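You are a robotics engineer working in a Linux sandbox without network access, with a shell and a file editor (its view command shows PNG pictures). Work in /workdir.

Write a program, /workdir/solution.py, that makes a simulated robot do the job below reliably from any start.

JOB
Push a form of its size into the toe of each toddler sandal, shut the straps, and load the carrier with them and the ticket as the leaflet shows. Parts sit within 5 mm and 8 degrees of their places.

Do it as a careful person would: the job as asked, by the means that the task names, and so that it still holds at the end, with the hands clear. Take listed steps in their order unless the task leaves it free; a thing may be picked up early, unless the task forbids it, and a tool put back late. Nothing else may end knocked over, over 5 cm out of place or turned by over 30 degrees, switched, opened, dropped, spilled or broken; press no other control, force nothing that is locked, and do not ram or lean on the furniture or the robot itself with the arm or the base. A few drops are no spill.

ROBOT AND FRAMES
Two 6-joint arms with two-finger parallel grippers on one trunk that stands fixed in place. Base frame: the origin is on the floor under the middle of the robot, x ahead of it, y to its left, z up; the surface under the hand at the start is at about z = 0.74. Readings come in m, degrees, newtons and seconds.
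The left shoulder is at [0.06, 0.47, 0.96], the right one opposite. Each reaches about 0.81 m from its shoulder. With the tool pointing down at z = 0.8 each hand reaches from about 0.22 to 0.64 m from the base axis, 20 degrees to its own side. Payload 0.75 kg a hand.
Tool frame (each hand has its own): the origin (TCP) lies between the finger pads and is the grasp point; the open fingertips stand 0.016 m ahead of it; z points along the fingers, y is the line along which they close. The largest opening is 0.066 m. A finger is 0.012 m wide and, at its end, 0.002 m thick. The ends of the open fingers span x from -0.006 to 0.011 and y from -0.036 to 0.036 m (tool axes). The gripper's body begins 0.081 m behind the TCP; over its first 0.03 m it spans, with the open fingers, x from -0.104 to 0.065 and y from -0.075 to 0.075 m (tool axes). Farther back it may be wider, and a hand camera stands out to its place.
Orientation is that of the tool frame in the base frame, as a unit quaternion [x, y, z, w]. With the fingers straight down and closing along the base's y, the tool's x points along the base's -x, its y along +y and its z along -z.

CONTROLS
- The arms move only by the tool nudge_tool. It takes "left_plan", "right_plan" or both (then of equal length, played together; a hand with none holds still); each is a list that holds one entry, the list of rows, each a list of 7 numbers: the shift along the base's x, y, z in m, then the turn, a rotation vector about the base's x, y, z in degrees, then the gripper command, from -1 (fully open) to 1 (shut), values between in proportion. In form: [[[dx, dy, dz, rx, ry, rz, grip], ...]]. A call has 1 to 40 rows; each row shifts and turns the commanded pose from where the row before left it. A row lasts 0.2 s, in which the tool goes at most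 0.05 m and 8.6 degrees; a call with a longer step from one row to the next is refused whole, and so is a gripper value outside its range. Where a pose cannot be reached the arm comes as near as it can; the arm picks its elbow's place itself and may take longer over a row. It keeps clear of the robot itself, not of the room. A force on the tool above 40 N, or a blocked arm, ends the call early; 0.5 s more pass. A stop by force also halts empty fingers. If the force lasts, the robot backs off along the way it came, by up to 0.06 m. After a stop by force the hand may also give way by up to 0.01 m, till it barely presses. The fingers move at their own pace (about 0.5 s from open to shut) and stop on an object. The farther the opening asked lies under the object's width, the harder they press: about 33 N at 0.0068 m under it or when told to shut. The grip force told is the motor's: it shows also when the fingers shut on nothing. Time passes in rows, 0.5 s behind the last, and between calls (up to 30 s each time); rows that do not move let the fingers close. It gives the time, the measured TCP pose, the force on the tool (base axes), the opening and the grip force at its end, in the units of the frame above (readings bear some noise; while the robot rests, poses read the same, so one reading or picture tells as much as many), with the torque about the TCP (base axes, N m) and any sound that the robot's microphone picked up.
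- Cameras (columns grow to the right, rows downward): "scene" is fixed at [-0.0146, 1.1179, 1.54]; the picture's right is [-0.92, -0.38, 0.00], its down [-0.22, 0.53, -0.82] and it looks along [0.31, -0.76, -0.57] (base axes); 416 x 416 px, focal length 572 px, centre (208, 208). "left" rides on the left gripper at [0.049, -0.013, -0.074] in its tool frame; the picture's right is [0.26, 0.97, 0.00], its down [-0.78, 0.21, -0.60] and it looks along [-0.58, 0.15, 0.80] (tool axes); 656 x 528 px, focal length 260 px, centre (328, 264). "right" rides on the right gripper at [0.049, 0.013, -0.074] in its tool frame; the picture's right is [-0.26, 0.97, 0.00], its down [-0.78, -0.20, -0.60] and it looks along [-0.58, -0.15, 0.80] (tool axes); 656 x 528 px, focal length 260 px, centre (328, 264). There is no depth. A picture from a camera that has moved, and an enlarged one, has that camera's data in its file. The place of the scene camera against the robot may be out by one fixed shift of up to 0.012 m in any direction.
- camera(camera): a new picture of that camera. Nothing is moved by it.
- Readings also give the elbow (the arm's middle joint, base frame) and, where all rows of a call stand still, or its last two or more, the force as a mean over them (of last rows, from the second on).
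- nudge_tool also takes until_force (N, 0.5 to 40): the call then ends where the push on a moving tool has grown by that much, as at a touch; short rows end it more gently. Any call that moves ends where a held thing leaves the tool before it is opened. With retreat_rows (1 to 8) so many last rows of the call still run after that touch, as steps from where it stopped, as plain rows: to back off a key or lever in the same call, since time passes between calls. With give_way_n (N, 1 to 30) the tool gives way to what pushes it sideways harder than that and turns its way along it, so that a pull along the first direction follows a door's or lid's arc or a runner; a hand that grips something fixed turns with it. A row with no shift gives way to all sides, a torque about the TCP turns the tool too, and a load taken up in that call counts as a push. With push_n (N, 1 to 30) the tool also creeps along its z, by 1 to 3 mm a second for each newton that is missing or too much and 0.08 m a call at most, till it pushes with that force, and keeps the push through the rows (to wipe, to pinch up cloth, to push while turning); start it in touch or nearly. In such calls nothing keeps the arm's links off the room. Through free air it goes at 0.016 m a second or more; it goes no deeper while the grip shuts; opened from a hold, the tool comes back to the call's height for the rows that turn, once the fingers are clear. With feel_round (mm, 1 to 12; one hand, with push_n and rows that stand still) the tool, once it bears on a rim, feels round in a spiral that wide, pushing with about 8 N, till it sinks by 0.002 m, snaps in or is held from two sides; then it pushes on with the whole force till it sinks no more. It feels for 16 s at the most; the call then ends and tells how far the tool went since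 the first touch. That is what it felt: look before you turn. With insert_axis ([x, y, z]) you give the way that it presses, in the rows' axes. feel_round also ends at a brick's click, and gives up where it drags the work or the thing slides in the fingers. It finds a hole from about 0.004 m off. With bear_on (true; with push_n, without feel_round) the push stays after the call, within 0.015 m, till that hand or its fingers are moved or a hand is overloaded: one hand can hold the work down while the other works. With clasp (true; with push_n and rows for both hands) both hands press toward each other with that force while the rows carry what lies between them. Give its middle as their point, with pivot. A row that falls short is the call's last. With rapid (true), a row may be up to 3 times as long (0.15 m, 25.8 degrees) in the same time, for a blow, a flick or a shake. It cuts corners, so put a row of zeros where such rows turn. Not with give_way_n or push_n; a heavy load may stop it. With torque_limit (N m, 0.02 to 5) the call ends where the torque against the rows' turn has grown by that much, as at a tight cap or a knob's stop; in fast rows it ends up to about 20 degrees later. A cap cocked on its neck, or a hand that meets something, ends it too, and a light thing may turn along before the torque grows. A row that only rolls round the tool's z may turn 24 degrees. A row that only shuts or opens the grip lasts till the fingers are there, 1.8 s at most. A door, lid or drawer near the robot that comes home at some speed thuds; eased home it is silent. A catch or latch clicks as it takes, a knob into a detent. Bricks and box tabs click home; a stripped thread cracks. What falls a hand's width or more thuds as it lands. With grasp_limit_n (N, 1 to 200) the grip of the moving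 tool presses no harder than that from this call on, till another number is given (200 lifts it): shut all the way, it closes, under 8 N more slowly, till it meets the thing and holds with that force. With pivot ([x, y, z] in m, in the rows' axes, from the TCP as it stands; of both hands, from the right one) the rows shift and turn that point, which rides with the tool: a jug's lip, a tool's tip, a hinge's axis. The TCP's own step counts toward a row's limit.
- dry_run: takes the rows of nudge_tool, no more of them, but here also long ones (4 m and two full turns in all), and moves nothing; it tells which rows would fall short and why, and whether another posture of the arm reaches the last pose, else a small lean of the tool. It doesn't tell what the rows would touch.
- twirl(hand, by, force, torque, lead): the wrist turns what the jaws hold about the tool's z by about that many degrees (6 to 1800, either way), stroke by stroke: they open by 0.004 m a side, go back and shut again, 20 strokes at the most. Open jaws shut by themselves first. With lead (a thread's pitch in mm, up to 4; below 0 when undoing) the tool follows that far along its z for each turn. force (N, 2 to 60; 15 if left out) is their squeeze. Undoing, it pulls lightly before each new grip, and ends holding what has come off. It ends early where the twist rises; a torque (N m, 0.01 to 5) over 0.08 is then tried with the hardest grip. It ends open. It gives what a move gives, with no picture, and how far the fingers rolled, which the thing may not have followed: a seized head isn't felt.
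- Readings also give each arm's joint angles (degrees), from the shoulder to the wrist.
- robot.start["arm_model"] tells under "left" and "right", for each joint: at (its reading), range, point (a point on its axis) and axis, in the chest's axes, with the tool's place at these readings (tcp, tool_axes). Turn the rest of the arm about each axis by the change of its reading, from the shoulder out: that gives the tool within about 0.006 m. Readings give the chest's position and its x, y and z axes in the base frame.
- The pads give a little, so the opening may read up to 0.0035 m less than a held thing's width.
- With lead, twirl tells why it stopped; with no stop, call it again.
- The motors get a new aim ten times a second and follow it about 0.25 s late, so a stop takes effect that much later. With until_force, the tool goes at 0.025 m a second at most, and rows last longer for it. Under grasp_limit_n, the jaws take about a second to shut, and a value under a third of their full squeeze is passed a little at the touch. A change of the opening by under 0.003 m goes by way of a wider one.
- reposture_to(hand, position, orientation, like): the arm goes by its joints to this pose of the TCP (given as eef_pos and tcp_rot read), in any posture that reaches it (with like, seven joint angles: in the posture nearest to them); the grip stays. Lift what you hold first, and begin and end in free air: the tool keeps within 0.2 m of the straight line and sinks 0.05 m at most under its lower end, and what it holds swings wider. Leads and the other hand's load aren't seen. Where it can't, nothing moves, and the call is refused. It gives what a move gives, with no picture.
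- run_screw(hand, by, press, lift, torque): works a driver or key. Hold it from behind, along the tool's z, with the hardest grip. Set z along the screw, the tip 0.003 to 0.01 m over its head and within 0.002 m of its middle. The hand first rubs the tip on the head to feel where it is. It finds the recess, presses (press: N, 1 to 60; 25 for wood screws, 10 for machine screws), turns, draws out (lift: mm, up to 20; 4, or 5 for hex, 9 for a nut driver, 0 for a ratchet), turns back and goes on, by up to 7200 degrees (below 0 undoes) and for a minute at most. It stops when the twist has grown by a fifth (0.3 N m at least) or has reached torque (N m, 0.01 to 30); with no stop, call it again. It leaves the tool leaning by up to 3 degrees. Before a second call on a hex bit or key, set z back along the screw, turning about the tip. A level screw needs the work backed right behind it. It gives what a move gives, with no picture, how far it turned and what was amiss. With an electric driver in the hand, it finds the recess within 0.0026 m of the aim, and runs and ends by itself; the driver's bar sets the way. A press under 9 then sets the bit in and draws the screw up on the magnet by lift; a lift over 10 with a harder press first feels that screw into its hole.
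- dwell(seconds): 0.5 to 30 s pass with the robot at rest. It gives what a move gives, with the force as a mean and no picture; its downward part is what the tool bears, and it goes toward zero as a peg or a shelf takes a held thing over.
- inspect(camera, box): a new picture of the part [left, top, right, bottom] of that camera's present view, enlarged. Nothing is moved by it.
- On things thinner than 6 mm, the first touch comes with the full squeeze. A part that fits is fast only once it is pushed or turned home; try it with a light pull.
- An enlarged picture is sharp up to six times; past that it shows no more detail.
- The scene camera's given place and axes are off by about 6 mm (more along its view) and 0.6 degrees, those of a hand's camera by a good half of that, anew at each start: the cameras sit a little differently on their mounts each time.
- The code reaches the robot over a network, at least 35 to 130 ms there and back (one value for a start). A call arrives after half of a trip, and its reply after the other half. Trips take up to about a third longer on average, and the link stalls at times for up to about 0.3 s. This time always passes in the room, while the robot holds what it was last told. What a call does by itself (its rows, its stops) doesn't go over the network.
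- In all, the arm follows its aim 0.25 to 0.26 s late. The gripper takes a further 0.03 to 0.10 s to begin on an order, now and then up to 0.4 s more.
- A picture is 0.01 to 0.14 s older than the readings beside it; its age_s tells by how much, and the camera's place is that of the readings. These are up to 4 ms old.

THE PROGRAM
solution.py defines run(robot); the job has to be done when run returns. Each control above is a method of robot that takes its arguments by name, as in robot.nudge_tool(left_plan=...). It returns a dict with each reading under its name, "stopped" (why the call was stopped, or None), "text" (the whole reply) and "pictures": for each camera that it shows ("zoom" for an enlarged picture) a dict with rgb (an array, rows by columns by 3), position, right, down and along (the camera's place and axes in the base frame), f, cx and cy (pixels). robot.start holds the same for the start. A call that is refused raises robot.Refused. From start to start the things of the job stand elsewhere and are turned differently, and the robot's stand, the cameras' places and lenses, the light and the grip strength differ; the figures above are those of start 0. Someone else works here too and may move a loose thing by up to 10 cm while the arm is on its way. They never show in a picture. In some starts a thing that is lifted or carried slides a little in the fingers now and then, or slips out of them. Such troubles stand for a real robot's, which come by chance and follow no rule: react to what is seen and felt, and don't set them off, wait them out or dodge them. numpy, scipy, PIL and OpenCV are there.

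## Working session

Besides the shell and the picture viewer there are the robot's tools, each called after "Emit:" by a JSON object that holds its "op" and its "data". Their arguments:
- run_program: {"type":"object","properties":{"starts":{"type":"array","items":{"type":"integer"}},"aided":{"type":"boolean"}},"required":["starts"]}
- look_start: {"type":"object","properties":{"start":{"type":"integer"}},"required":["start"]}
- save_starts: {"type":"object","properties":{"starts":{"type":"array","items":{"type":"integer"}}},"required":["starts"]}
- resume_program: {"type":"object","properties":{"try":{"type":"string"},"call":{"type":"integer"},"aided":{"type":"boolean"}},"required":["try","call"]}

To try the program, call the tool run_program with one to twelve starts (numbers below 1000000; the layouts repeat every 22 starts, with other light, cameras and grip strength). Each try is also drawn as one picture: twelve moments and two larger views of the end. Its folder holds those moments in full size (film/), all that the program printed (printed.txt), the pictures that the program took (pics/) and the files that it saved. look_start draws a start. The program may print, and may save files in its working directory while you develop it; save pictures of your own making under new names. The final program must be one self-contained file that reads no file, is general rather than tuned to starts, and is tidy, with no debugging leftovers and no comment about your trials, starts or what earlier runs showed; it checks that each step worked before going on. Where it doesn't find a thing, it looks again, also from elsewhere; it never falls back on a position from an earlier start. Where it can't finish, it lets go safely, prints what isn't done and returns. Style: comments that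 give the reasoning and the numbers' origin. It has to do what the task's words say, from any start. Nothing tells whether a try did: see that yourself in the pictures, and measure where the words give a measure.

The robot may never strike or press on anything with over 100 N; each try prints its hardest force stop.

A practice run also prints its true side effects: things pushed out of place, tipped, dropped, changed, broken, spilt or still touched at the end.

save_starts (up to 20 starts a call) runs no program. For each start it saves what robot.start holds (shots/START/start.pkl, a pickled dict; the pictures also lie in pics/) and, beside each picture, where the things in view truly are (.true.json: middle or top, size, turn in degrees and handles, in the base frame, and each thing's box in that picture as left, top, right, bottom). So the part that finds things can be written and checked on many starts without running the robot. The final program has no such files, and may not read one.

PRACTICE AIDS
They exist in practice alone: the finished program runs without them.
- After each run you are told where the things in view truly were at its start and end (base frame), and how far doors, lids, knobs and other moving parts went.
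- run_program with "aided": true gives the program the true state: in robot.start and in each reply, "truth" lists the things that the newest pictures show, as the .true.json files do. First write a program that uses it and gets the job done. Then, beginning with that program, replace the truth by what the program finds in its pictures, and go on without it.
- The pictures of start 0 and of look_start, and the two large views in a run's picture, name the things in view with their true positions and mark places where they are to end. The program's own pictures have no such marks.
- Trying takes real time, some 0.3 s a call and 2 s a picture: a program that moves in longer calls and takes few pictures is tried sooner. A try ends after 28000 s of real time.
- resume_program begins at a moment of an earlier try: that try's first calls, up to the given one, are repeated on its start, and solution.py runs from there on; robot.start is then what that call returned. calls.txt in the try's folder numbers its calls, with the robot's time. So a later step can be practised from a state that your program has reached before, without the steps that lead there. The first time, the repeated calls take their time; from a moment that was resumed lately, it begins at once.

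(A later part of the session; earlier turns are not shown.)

Emit:
{"op": "run_program", "data": {"starts": [220,221,229,231,236,237,238,239,240,241]}}

```text
start 220: the program ran to its end; ended at 1866 s after 613 calls; force stops 0; side effects: none; picture: runs/064_start220/film.png
truly, at the start (base frame, m): sandal carrier middle [0.554, 0.085, 0.754], turned -90.0 degrees; pink left toddler sandal middle [0.39, -0.281, 0.77], turned -10.0 degrees; large toe form middle [0.307, 0.271, 0.757], turned 121.0 degrees; pink right toddler sandal middle [0.514, 0.456, 0.77], turned -176.0 degrees; large toe form middle [0.349, -0.017, 0.757], turned 155.0 degrees; yellow left toddler sandal middle [0.562, -0.235, 0.767], turned 8.0 degrees; small toe form middle [0.358, 0.087, 0.756], turned 38.0 degrees; yellow right toddler sandal middle [0.353, 0.457, 0.767], turned 149.0 degrees; small toe form middle [0.346, -0.131, 0.756], turned 69.0 degrees; lot ticket middle [0.741, -0.185, 0.785], turned -58.0 degrees; yellow right toddler sandal strap middle [0.394, 0.415, 0.79], turned to 95.1 degrees (shut 0.0, open 125.0); pink left toddler sandal strap middle [0.455, -0.278, 0.797], turned to 95.1 degrees (shut 0.0, open 125.0); pink right toddler sandal strap middle [0.578, 0.446, 0.796], turned to 95.1 degrees (shut 0.0, open 125.0)
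truly, at the end (base frame, m): sandal carrier middle [0.562, 0.082, 0.754], turned -91.0 degrees; pink left toddler sandal middle [0.547, 0.239, 0.778], turned -91.0 degrees; large toe form middle [0.591, 0.127, 0.779], turned -92.0 degrees; pink right toddler sandal middle [0.545, 0.128, 0.778], turned -90.0 degrees; yellow left toddler sandal middle [0.533, 0.026, 0.775], turned -91.0 degrees; small toe form middle [0.577, -0.075, 0.775], turned -88.0 degrees; yellow right toddler sandal middle [0.535, -0.074, 0.775], turned -92.0 degrees; small toe form middle [0.576, 0.025, 0.775], turned -96.0 degrees; lot ticket middle [0.65, -0.027, 0.79], turned -91.0 degrees
truly, parts that move: yellow right toddler sandal strap turns from 0 (shut) to 125 (open) degrees: 95.1 at the start, -0 to 96 on the way, -0 at the end; pink left toddler sandal strap turns from 0 (shut) to 125 (open) degrees: 95.1 at the start, -0 to 105 on the way, -0 at the end; pink right toddler sandal strap turns from 0 (shut) to 125 (open) degrees: 95.1 at the start, -0 to 95.5 on the way, -0 at the end; yellow left toddler sandal strap turns from 0 (shut) to 125 (open) degrees: 95 at the start, -0 to 97.2 on the way, -0 at the end
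The carrier is loaded.

start 221: the program ran to its end; ended at 2069 s after 677 calls; force stops 0; side effects: none; picture: runs/064_start221/film.png
truly, at the start (base frame, m): sandal carrier middle [0.585, 0.023, 0.754], turned -87.0 degrees; pink left toddler sandal middle [0.402, -0.355, 0.77], turned 178.0 degrees; large toe form middle [0.403, 0.188, 0.757], turned -93.0 degrees; pink right toddler sandal middle [0.556, 0.408, 0.77], turned 1.0 degrees; large toe form middle [0.385, -0.057, 0.757], turned 81.0 degrees; yellow left toddler sandal middle [0.63, -0.315, 0.767], turned -8.0 degrees; small toe form middle [0.345, 0.065, 0.756], turned -115.0 degrees; yellow right toddler sandal middle [0.363, 0.376, 0.767], turned -111.0 degrees; small toe form middle [0.4, -0.165, 0.756], turned 86.0 degrees; lot ticket middle [0.737, -0.292, 0.785], turned -85.0 degrees; pink left toddler sandal strap middle [0.338, -0.368, 0.797], turned to 95.1 degrees (shut 0.0, open 125.0); yellow right toddler sandal strap middle [0.396, 0.424, 0.79], turned to 95.1 degrees (shut 0.0, open 125.0); pink right toddler sandal strap middle [0.493, 0.422, 0.796], turned to 95.1 degrees (shut 0.0, open 125.0); yellow left toddler sandal strap middle [0.688, -0.309, 0.791], turned to 95.0 degrees (shut 0.0, open 125.0)
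truly, at the end (base frame, m): sandal carrier middle [0.583, 0.021, 0.754], turned -88.0 degrees; pink left toddler sandal middle [0.559, 0.179, 0.778], turned -89.0 degrees; large toe form middle [0.61, 0.067, 0.779], turned -88.0 degrees; pink right toddler sandal middle [0.563, 0.067, 0.778], turned -90.0 degrees; large toe form middle [0.605, 0.18, 0.779], turned -92.0 degrees; yellow left toddler sandal middle [0.56, -0.038, 0.775], turned -89.0 degrees; small toe form middle [0.602, -0.035, 0.775], turned -93.0 degrees; yellow right toddler sandal middle [0.562, -0.138, 0.775], turned -88.0 degrees; small toe form middle [0.604, -0.138, 0.775], turned -84.0 degrees; lot ticket middle [0.677, -0.084, 0.79], turned -87.0 degrees
truly, parts that move: pink left toddler sandal strap turns from 0 (shut) to 125 (open) degrees: 95.1 at the start, -0 to 97.9 on the way, -0 at the end; yellow right toddler sandal strap turns from 0 (shut) to 125 (open) degrees: 95.1 at the start, -0 to 95.8 on the way, -0 at the end; pink right toddler sandal strap turns from 0 (shut) to 125 (open) degrees: 95.1 at the start, -0 to 98.6 on the way, -0 at the end; yellow left toddler sandal strap turns from 0 (shut) to 125 (open) degrees: 95 at the start, -0 to 96.5 on the way, -0 at the end
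Trying to seat the sandal 24 L: the sandal 24 L is not where it was.
Trying to put a form into the sandal 24 R: the left arm was stopped: stopped in row 30 (left hand): the held thing left the tool; the commanded pose is now the measured one.
The carrier is loaded.

start 229: the program ran to its end; ended at 1896 s after 642 calls; force stops 0; side effects: none; picture: runs/064_start229/film.png
truly, at the start (base frame, m): sandal carrier middle [0.556, -0.055, 0.754], turned -87.0 degrees; pink left toddler sandal middle [0.373, -0.481, 0.77], turned -42.0 degrees; large toe form middle [0.374, 0.09, 0.757], turned -148.0 degrees; pink right toddler sandal middle [0.626, 0.307, 0.77], turned -84.0 degrees; large toe form middle [0.337, -0.127, 0.757], turned -91.0 degrees; yellow left toddler sandal middle [0.571, -0.416, 0.767], turned 128.0 degrees; small toe form middle [0.315, -0.011, 0.756], turned 9.0 degrees; yellow right toddler sandal middle [0.407, 0.248, 0.767], turned -118.0 degrees; small toe form middle [0.333, -0.215, 0.756], turned -10.0 degrees; lot ticket middle [0.744, -0.322, 0.785], turned -123.0 degrees; yellow left toddler sandal strap middle [0.525, -0.38, 0.791], turned to 95.1 degrees (shut 0.0, open 125.0); yellow right toddler sandal strap middle [0.445, 0.292, 0.79], turned to 95.1 degrees (shut 0.0, open 125.0); pink left toddler sandal strap middle [0.43, -0.513, 0.797], turned to 95.1 degrees (shut 0.0, open 125.0)
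truly, at the end (base frame, m): sandal carrier middle [0.56, -0.055, 0.754], turned -87.0 degrees; pink left toddler sandal middle [0.535, 0.102, 0.778], turned -86.0 degrees; large toe form middle [0.581, 0.106, 0.779], turned -88.0 degrees; pink right toddler sandal middle [0.541, -0.01, 0.778], turned -88.0 degrees; large toe form middle [0.587, -0.007, 0.779], turned -90.0 degrees; yellow left toddler sandal middle [0.538, -0.113, 0.775], turned -87.0 degrees; small toe form middle [0.586, -0.213, 0.775], turned -87.0 degrees; yellow right toddler sandal middle [0.544, -0.214, 0.775], turned -88.0 degrees; small toe form middle [0.58, -0.112, 0.775], turned -86.0 degrees; lot ticket middle [0.654, -0.159, 0.79], turned -87.0 degrees
truly, parts that move: yellow left toddler sandal strap turns from 0 (shut) to 125 (open) degrees: 95.1 at the start, -0 to 98.7 on the way, -0 at the end; yellow right toddler sandal strap turns from 0 (shut) to 125 (open) degrees: 95.1 at the start, -0 to 96.4 on the way, -0 at the end; pink left toddler sandal strap turns from 0 (shut) to 125 (open) degrees: 95.1 at the start, -0 to 101.7 on the way, -0 at the end; pink right toddler sandal strap turns from 0 (shut) to 125 (open) degrees: 95.1 at the start, -0 to 96.3 on the way, -0 at the end
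Trying to put a form into the sandal 21 R: the right arm was stopped: stopped in row 33 (right hand): the held thing left the tool; the commanded pose is now the measured one.
The carrier is loaded.

start 231: the program ran to its end; ended at 2361 s after 795 calls; force stops 0; side effects: none; picture: runs/064_start231/film.png
truly, at the start (base frame, m): sandal carrier middle [0.555, -0.009, 0.754], turned -95.0 degrees; pink left toddler sandal middle [0.464, -0.516, 0.77], turned 2.0 degrees; large toe form middle [0.33, 0.113, 0.757], turned -161.0 degrees; pink right toddler sandal middle [0.555, 0.345, 0.77], turned -69.0 degrees; large toe form middle [0.358, -0.171, 0.757], turned -137.0 degrees; yellow left toddler sandal middle [0.557, -0.32, 0.767], turned -61.0 degrees; small toe form middle [0.314, -0.028, 0.756], turned -16.0 degrees; yellow right toddler sandal middle [0.328, 0.304, 0.767], turned 136.0 degrees; small toe form middle [0.326, -0.328, 0.756], turned 130.0 degrees; lot ticket middle [0.697, -0.396, 0.785], turned -65.0 degrees; yellow right toddler sandal strap middle [0.359, 0.254, 0.79], turned to 95.1 degrees (shut 0.0, open 125.0); yellow left toddler sandal strap middle [0.596, -0.363, 0.791], turned to 95.1 degrees (shut 0.0, open 125.0); pink left toddler sandal strap middle [0.527, -0.498, 0.797], turned to 95.1 degrees (shut 0.0, open 125.0); ticket stand middle [0.697, -0.396, 0.752], turned -65.0 degrees
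truly, at the end (base frame, m): sandal carrier middle [0.534, -0.006, 0.754], turned -94.0 degrees; pink left toddler sandal middle [0.527, 0.152, 0.778], turned -94.0 degrees; large toe form middle [0.566, 0.039, 0.779], turned -92.0 degrees; pink right toddler sandal middle [0.519, 0.041, 0.778], turned -95.0 degrees; large toe form middle [0.574, 0.15, 0.779], turned -96.0 degrees; yellow left toddler sandal middle [0.503, -0.06, 0.775], turned -93.0 degrees; small toe form middle [0.544, -0.063, 0.775], turned -92.0 degrees; yellow right toddler sandal middle [0.497, -0.161, 0.775], turned -93.0 degrees; small toe form middle [0.539, -0.162, 0.775], turned -92.0 degrees; lot ticket middle [0.613, -0.119, 0.79], turned -94.0 degrees
truly, parts that move: yellow right toddler sandal strap turns from 0 (shut) to 125 (open) degrees: 95.1 at the start, -0 to 96.3 on the way, -0 at the end; yellow left toddler sandal strap turns from 0 (shut) to 125 (open) degrees: 95.1 at the start, -0 to 107.2 on the way, -0 at the end; pink left toddler sandal strap turns from 0 (shut) to 125 (open) degrees: 95.1 at the start, -0 to 98.7 on the way, -0 at the end; pink right toddler sandal strap turns from 0 (shut) to 125 (open) degrees: 95.1 at the start, -0 to 95.4 on the way, -0 at the end
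Trying to put a form into the sandal 24 R: the sandal 24 R has left its pocket.
Trying to put a form into the sandal 21 L: the right arm was stopped: stopped in row 21 (right hand): the held thing left the tool; the commanded pose is now the measured one.
The carrier is loaded.

start 236: the program ran to its end; ended at 2050 s after 690 calls; force stops 0; side effects: none; picture: runs/064_start236/film.png
truly, at the start (base frame, m): sandal carrier middle [0.55, 0.006, 0.754], turned -93.0 degrees; pink left toddler sandal middle [0.361, -0.325, 0.77], turned -72.0 degrees; large toe form middle [0.367, 0.199, 0.757], turned 179.0 degrees; pink right toddler sandal middle [0.577, 0.381, 0.77], turned -167.0 degrees; large toe form middle [0.353, -0.07, 0.757], turned -27.0 degrees; yellow left toddler sandal middle [0.54, -0.345, 0.767], turned -19.0 degrees; small toe form middle [0.37, 0.032, 0.756], turned 117.0 degrees; yellow right toddler sandal middle [0.348, 0.372, 0.767], turned 137.0 degrees; small toe form middle [0.304, -0.174, 0.756], turned -55.0 degrees; lot ticket middle [0.731, -0.313, 0.785], turned -86.0 degrees; yellow right toddler sandal strap middle [0.38, 0.323, 0.79], turned to 95.1 degrees (shut 0.0, open 125.0); pink left toddler sandal strap middle [0.396, -0.38, 0.797], turned to 95.1 degrees (shut 0.0, open 125.0); yellow left toddler sandal strap middle [0.598, -0.35, 0.791], turned to 95.0 degrees (shut 0.0, open 125.0)
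truly, at the end (base frame, m): sandal carrier middle [0.552, 0.008, 0.754], turned -93.0 degrees; pink left toddler sandal middle [0.544, 0.166, 0.778], turned -91.0 degrees; large toe form middle [0.583, 0.053, 0.779], turned -97.0 degrees; pink right toddler sandal middle [0.537, 0.057, 0.778], turned -95.0 degrees; large toe form middle [0.591, 0.165, 0.779], turned -95.0 degrees; yellow left toddler sandal middle [0.523, -0.047, 0.775], turned -92.0 degrees; small toe form middle [0.565, -0.047, 0.775], turned -97.0 degrees; yellow right toddler sandal middle [0.518, -0.149, 0.775], turned -93.0 degrees; small toe form middle [0.559, -0.154, 0.775], turned -91.0 degrees; lot ticket middle [0.635, -0.104, 0.79], turned -93.0 degrees
truly, parts that move: yellow right toddler sandal strap turns from 0 (shut) to 125 (open) degrees: 95.1 at the start, -0 to 100.6 on the way, -0 at the end; pink left toddler sandal strap turns from 0 (shut) to 125 (open) degrees: 95.1 at the start, -0 to 98.5 on the way, -0 at the end; yellow left toddler sandal strap turns from 0 (shut) to 125 (open) degrees: 95 at the start, -0 to 105.6 on the way, -0 at the end; pink right toddler sandal strap turns from 0 (shut) to 125 (open) degrees: 95.1 at the start, -0 to 95.9 on the way, -0 at the end
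Trying to put a form into the sandal 21 L: something is in the way of the left hand.
The carrier is loaded.

start 237: the program ran to its end; ended at 1052 s after 255 calls; force stops 0; side effects: none; picture: runs/064_start237/film.png
truly, at the start (base frame, m): sandal carrier middle [0.599, -0.161, 0.754], turned -90.0 degrees; pink left toddler sandal middle [0.371, -0.422, 0.77], turned -63.0 degrees; large toe form middle [0.39, 0.063, 0.757], turned 147.0 degrees; pink right toddler sandal middle [0.624, 0.173, 0.77], turned 50.0 degrees; large toe form middle [0.434, -0.217, 0.757], turned 20.0 degrees; yellow left toddler sandal middle [0.576, -0.504, 0.767], turned 19.0 degrees; small toe form middle [0.342, -0.066, 0.756], turned -4.0 degrees; yellow right toddler sandal middle [0.431, 0.215, 0.767], turned -14.0 degrees; small toe form middle [0.339, -0.286, 0.756], turned -75.0 degrees; lot ticket middle [0.699, -0.472, 0.785], turned -70.0 degrees; yellow right toddler sandal strap middle [0.379, 0.242, 0.79], turned to 95.1 degrees (shut 0.0, open 125.0); pink right toddler sandal strap middle [0.572, 0.134, 0.796], turned to 95.1 degrees (shut 0.0, open 125.0); pink left toddler sandal strap middle [0.413, -0.472, 0.797], turned to 95.1 degrees (shut 0.0, open 125.0)
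truly, at the end (base frame, m): sandal carrier middle [0.601, -0.112, 0.754], turned -90.0 degrees; pink left toddler sandal middle [0.371, -0.422, 0.77], turned -63.0 degrees; pink right toddler sandal middle [0.624, 0.173, 0.77], turned 50.0 degrees; large toe form middle [0.434, -0.217, 0.757], turned 20.0 degrees; yellow left toddler sandal middle [0.576, -0.504, 0.767], turned 19.0 degrees; small toe form middle [0.342, -0.066, 0.756], turned -4.0 degrees; yellow right toddler sandal middle [0.431, 0.215, 0.767], turned -14.0 degrees; small toe form middle [0.339, -0.286, 0.756], turned -75.0 degrees; lot ticket middle [0.699, -0.472, 0.785], turned -70.0 degrees; pink left toddler sandal strap middle [0.413, -0.472, 0.797], turned to 95.1 degrees (shut 0.0, open 125.0)
truly, parts that move: yellow right toddler sandal strap turns from 0 (shut) to 125 (open) degrees: 95.1 at the start, 95.1 to 95.1 on the way, 95.1 at the end; pink right toddler sandal strap turns from 0 (shut) to 125 (open) degrees: 95.1 at the start, 95.1 to 95.1 on the way, 95.1 at the end; pink left toddler sandal strap turns from 0 (shut) to 125 (open) degrees: 95.1 at the start, 95.1 to 95.1 on the way, 95.1 at the end; yellow left toddler sandal strap turns from 0 (shut) to 125 (open) degrees: 95.1 at the start, 95.1 to 95.1 on the way, 95.1 at the end
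Trying to seat the sandal 24 L: no hand can bring the sandal 24 L to its place.
Trying to seat the sandal 24 L: no hand can bring the sandal 24 L to its place.
Trying to seat the sandal 24 L: no hand can bring the sandal 24 L to its place.
Trying to seat the sandal 24 L: no hand can bring the sandal 24 L to its place.
Trying to seat the sandal 24 L: no hand can bring the sandal 24 L to its place.
Trying to seat the sandal 24 L: no hand can bring the sandal 24 L to its place.
Trying to seat the sandal 24 L: no hand can bring the sandal 24 L to its place.
Trying to seat the sandal 24 L: no hand can bring the sandal 24 L to its place.
Trying to seat the sandal 24 L: no hand can bring the sandal 24 L to its place.
Trying to seat the sandal 24 L: no hand can bring the sandal 24 L to its place.
Not done: seat the sandal 24 L; seat the sandal 24 R; seat the sandal 21 L; seat the sandal 21 R; put the ticket into its holder; check the load.

start 238: the program ran to its end; ended at 1431 s after 371 calls; force stops 0; side effects: none; picture: runs/064_start238/film.png
truly, at the start (base frame, m): sandal carrier middle [0.536, 0.018, 0.754], turned -94.0 degrees; pink left toddler sandal middle [0.414, -0.309, 0.77], turned -175.0 degrees; large toe form middle [0.453, 0.391, 0.757], turned -149.0 degrees; pink right toddler sandal middle [0.607, 0.342, 0.77], turned 6.0 degrees; large toe form middle [0.341, 0.088, 0.757], turned -19.0 degrees; yellow left toddler sandal middle [0.546, -0.315, 0.767], turned -5.0 degrees; small toe form middle [0.445, 0.3, 0.756], turned -88.0 degrees; yellow right toddler sandal middle [0.339, 0.261, 0.767], turned 163.0 degrees; small toe form middle [0.357, -0.123, 0.756], turned 155.0 degrees; lot ticket middle [0.669, -0.265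, 0.785], turned -59.0 degrees; pink right toddler sandal strap middle [0.543, 0.351, 0.796], turned to 95.1 degrees (shut 0.0, open 125.0); yellow right toddler sandal strap middle [0.389, 0.232, 0.79], turned to 95.1 degrees (shut 0.0, open 125.0); pink left toddler sandal strap middle [0.352, -0.33, 0.797], turned to 95.1 degrees (shut 0.0, open 125.0); wide shoe form middle [0.81, 0.421, 0.793], turned -84.0 degrees; wide shoe form middle [0.81, 0.421, 0.787], turned -84.0 degrees; wide shoe form middle [0.809, 0.42, 0.781], turned -84.0 degrees
truly, at the end (base frame, m): sandal carrier middle [0.535, -0.008, 0.754], turned -94.0 degrees; pink left toddler sandal middle [0.529, 0.15, 0.778], turned -94.0 degrees; large toe form middle [0.453, 0.391, 0.757], turned -149.0 degrees; pink right toddler sandal middle [0.686, 0.367, 0.77], turned 16.0 degrees; large toe form middle [0.575, 0.147, 0.779], turned -94.0 degrees; yellow left toddler sandal middle [0.546, -0.315, 0.767], turned -5.0 degrees; small toe form middle [0.445, 0.3, 0.756], turned -88.0 degrees; yellow right toddler sandal middle [0.339, 0.261, 0.767], turned 163.0 degrees; small toe form middle [0.357, -0.123, 0.756], turned 155.0 degrees; lot ticket middle [0.669, -0.265, 0.785], turned -59.0 degrees; yellow right toddler sandal strap middle [0.389, 0.232, 0.79], turned to 95.1 degrees (shut 0.0, open 125.0)
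truly, parts that move: pink right toddler sandal strap turns from 0 (shut) to 125 (open) degrees: 95.1 at the start, 95.1 to 102 on the way, 102 at the end; yellow right toddler sandal strap turns from 0 (shut) to 125 (open) degrees: 95.1 at the start, 95.1 to 95.1 on the way, 95.1 at the end; pink left toddler sandal strap turns from 0 (shut) to 125 (open) degrees: 95.1 at the start, -0 to 96.9 on the way, -0 at the end; yellow left toddler sandal strap turns from 0 (shut) to 125 (open) degrees: 95 at the start, 95 to 95 on the way, 95 at the end
Trying to seat the sandal 24 R: the sandal 24 R is not where it was.
Trying to seat the sandal 24 R: no hand can bring the sandal 24 R to its place.
Trying to seat the sandal 24 R: no hand can bring the sandal 24 R to its place.
Trying to seat the sandal 24 R: no hand can bring the sandal 24 R to its place.
Trying to seat the sandal 24 R: no hand can bring the sandal 24 R to its place.
Trying to seat the sandal 24 R: no hand can bring the sandal 24 R to its place.
Trying to seat the sandal 24 R: no hand can bring the sandal 24 R to its place.
Trying to seat the sandal 24 R: no hand can bring the sandal 24 R to its place.
Trying to seat the sandal 24 R: no hand can bring the sandal 24 R to its place.
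Trying to seat the sandal 24 R: no hand can bring the sandal 24 R to its place.
Not done: seat the sandal 24 R; seat the sandal 21 L; seat the sandal 21 R; put the ticket into its holder; check the load.

start 239: the program ran to its end; ended at 1843 s after 590 calls; force stops 0; side effects: none; picture: runs/064_start239/film.png
truly, at the start (base frame, m): sandal carrier middle [0.5, 0.031, 0.754], turned -90.0 degrees; pink left toddler sandal middle [0.356, -0.306, 0.77], turned -5.0 degrees; large toe form middle [0.279, 0.219, 0.757], turned -160.0 degrees; pink right toddler sandal middle [0.555, 0.353, 0.77], turned -117.0 degrees; large toe form middle [0.308, -0.065, 0.757], turned 73.0 degrees; yellow left toddler sandal middle [0.497, -0.379, 0.767], turned 15.0 degrees; small toe form middle [0.337, 0.029, 0.756], turned 154.0 degrees; yellow right toddler sandal middle [0.373, 0.396, 0.767], turned 159.0 degrees; small toe form middle [0.483, -0.237, 0.756], turned -81.0 degrees; lot ticket middle [0.738, -0.294, 0.785], turned -70.0 degrees; pink left toddler sandal strap middle [0.42, -0.296, 0.797], turned to 95.0 degrees (shut 0.0, open 125.0); yellow right toddler sandal strap middle [0.421, 0.363, 0.79], turned to 95.1 degrees (shut 0.0, open 125.0); yellow left toddler sandal strap middle [0.549, -0.351, 0.791], turned to 95.1 degrees (shut 0.0, open 125.0); pink right toddler sandal strap middle [0.597, 0.402, 0.796], turned to 95.1 degrees (shut 0.0, open 125.0)
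truly, at the end (base frame, m): sandal carrier middle [0.504, 0.031, 0.754], turned -89.0 degrees; pink left toddler sandal middle [0.484, 0.189, 0.778], turned -89.0 degrees; large toe form middle [0.533, 0.076, 0.779], turned -86.0 degrees; pink right toddler sandal middle [0.486, 0.077, 0.778], turned -89.0 degrees; large toe form middle [0.531, 0.188, 0.779], turned -86.0 degrees; yellow left toddler sandal middle [0.48, -0.026, 0.775], turned -89.0 degrees; small toe form middle [0.523, -0.024, 0.775], turned -92.0 degrees; yellow right toddler sandal middle [0.483, -0.128, 0.775], turned -88.0 degrees; small toe form middle [0.525, -0.127, 0.775], turned -85.0 degrees; lot ticket middle [0.6, -0.074, 0.79], turned -89.0 degrees
truly, parts that move: pink left toddler sandal strap turns from 0 (shut) to 125 (open) degrees: 95 at the start, -0 to 99.2 on the way, -0 at the end; yellow right toddler sandal strap turns from 0 (shut) to 125 (open) degrees: 95.1 at the start, -0 to 96.7 on the way, -0 at the end; yellow left toddler sandal strap turns from 0 (shut) to 125 (open) degrees: 95.1 at the start, -0 to 116.9 on the way, -0 at the end; pink right toddler sandal strap turns from 0 (shut) to 125 (open) degrees: 95.1 at the start, -0 to 95.6 on the way, -0 at the end
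The carrier is loaded.

start 240: the program ran to its end; ended at 1931 s after 616 calls; force stops 0; side effects: none; picture: runs/064_start240/film.png
truly, at the start (base frame, m): sandal carrier middle [0.462, 0.02, 0.754], turned 91.0 degrees; pink left toddler sandal middle [0.307, -0.331, 0.77], turned -13.0 degrees; large toe form middle [0.281, 0.313, 0.757], turned 17.0 degrees; pink right toddler sandal middle [0.445, 0.305, 0.77], turned -103.0 degrees; large toe form middle [0.283, 0.04, 0.757], turned 103.0 degrees; yellow left toddler sandal middle [0.571, -0.292, 0.767], turned -171.0 degrees; small toe form middle [0.286, 0.152, 0.756], turned 144.0 degrees; yellow right toddler sandal middle [0.364, 0.457, 0.767], turned 87.0 degrees; small toe form middle [0.274, -0.098, 0.756], turned 16.0 degrees; lot ticket middle [0.685, -0.209, 0.785], turned -102.0 degrees; pink right toddler sandal strap middle [0.474, 0.364, 0.796], turned to 95.1 degrees (shut 0.0, open 125.0); yellow right toddler sandal strap middle [0.347, 0.401, 0.79], turned to 95.1 degrees (shut 0.0, open 125.0); pink left toddler sandal strap middle [0.373, -0.331, 0.797], turned to 95.1 degrees (shut 0.0, open 125.0)
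truly, at the end (base frame, m): sandal carrier middle [0.465, 0.017, 0.754], turned 91.0 degrees; pink left toddler sandal middle [0.485, -0.141, 0.778], turned 91.0 degrees; large toe form middle [0.436, -0.033, 0.779], turned 88.0 degrees; pink right toddler sandal middle [0.483, -0.03, 0.778], turned 91.0 degrees; large toe form middle [0.438, -0.143, 0.779], turned 88.0 degrees; yellow left toddler sandal middle [0.49, 0.073, 0.775], turned 90.0 degrees; small toe form middle [0.448, 0.073, 0.775], turned 91.0 degrees; yellow right toddler sandal middle [0.488, 0.174, 0.775], turned 90.0 degrees; small toe form middle [0.447, 0.173, 0.775], turned 88.0 degrees; lot ticket middle [0.374, 0.124, 0.79], turned -89.0 degrees
truly, parts that move: pink right toddler sandal strap turns from 0 (shut) to 125 (open) degrees: 95.1 at the start, -0 to 95.8 on the way, -0 at the end; yellow right toddler sandal strap turns from 0 (shut) to 125 (open) degrees: 95.1 at the start, -0 to 95.5 on the way, -0 at the end; pink left toddler sandal strap turns from 0 (shut) to 125 (open) degrees: 95.1 at the start, -0 to 109.8 on the way, -0 at the end; yellow left toddler sandal strap turns from 0 (shut) to 125 (open) degrees: 95.1 at the start, -0 to 96.2 on the way, -0 at the end
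The carrier is loaded.

start 241: the program ran to its end; ended at 1869 s after 623 calls; force stops 0; side effects: none; picture: runs/064_start241/film.png
truly, at the start (base frame, m): sandal carrier middle [0.523, 0.042, 0.754], turned -92.0 degrees; pink left toddler sandal middle [0.387, -0.305, 0.77], turned 122.0 degrees; large toe form middle [0.328, 0.212, 0.757], turned -21.0 degrees; pink right toddler sandal middle [0.522, 0.375, 0.77], turned 72.0 degrees; large toe form middle [0.339, -0.045, 0.757], turned -153.0 degrees; yellow left toddler sandal middle [0.605, -0.405, 0.767], turned -141.0 degrees; small toe form middle [0.308, 0.099, 0.756], turned 122.0 degrees; yellow right toddler sandal middle [0.32, 0.411, 0.767], turned -126.0 degrees; small toe form middle [0.316, -0.164, 0.756], turned 163.0 degrees; lot ticket middle [0.736, -0.228, 0.785], turned -85.0 degrees; pink right toddler sandal strap middle [0.488, 0.319, 0.796], turned to 95.1 degrees (shut 0.0, open 125.0); pink left toddler sandal strap middle [0.34, -0.259, 0.797], turned to 95.1 degrees (shut 0.0, open 125.0); yellow right toddler sandal strap middle [0.365, 0.449, 0.79], turned to 95.1 degrees (shut 0.0, open 125.0)
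truly, at the end (base frame, m): sandal carrier middle [0.535, 0.041, 0.754], turned -93.0 degrees; pink left toddler sandal middle [0.527, 0.201, 0.778], turned -95.0 degrees; large toe form middle [0.566, 0.084, 0.779], turned -92.0 degrees; pink right toddler sandal middle [0.52, 0.087, 0.778], turned -93.0 degrees; yellow left toddler sandal middle [0.506, -0.016, 0.775], turned -91.0 degrees; small toe form middle [0.549, -0.017, 0.775], turned -92.0 degrees; yellow right toddler sandal middle [0.501, -0.116, 0.775], turned -93.0 degrees; small toe form middle [0.543, -0.119, 0.775], turned -92.0 degrees; lot ticket middle [0.619, -0.072, 0.79], turned -93.0 degrees
truly, parts that move: pink right toddler sandal strap turns from 0 (shut) to 125 (open) degrees: 95.1 at the start, -0 to 98 on the way, -0 at the end; pink left toddler sandal strap turns from 0 (shut) to 125 (open) degrees: 95.1 at the start, -0 to 97.4 on the way, -0 at the end; yellow right toddler sandal strap turns from 0 (shut) to 125 (open) degrees: 95.1 at the start, -0 to 96 on the way, -0 at the end; yellow left toddler sandal strap turns from 0 (shut) to 125 (open) degrees: 95.1 at the start, -0 to 96 on the way, -0 at the end
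Trying to push the form home in the sandal 24 L: the sandal 24 L has been shifted.
The carrier is loaded.
```

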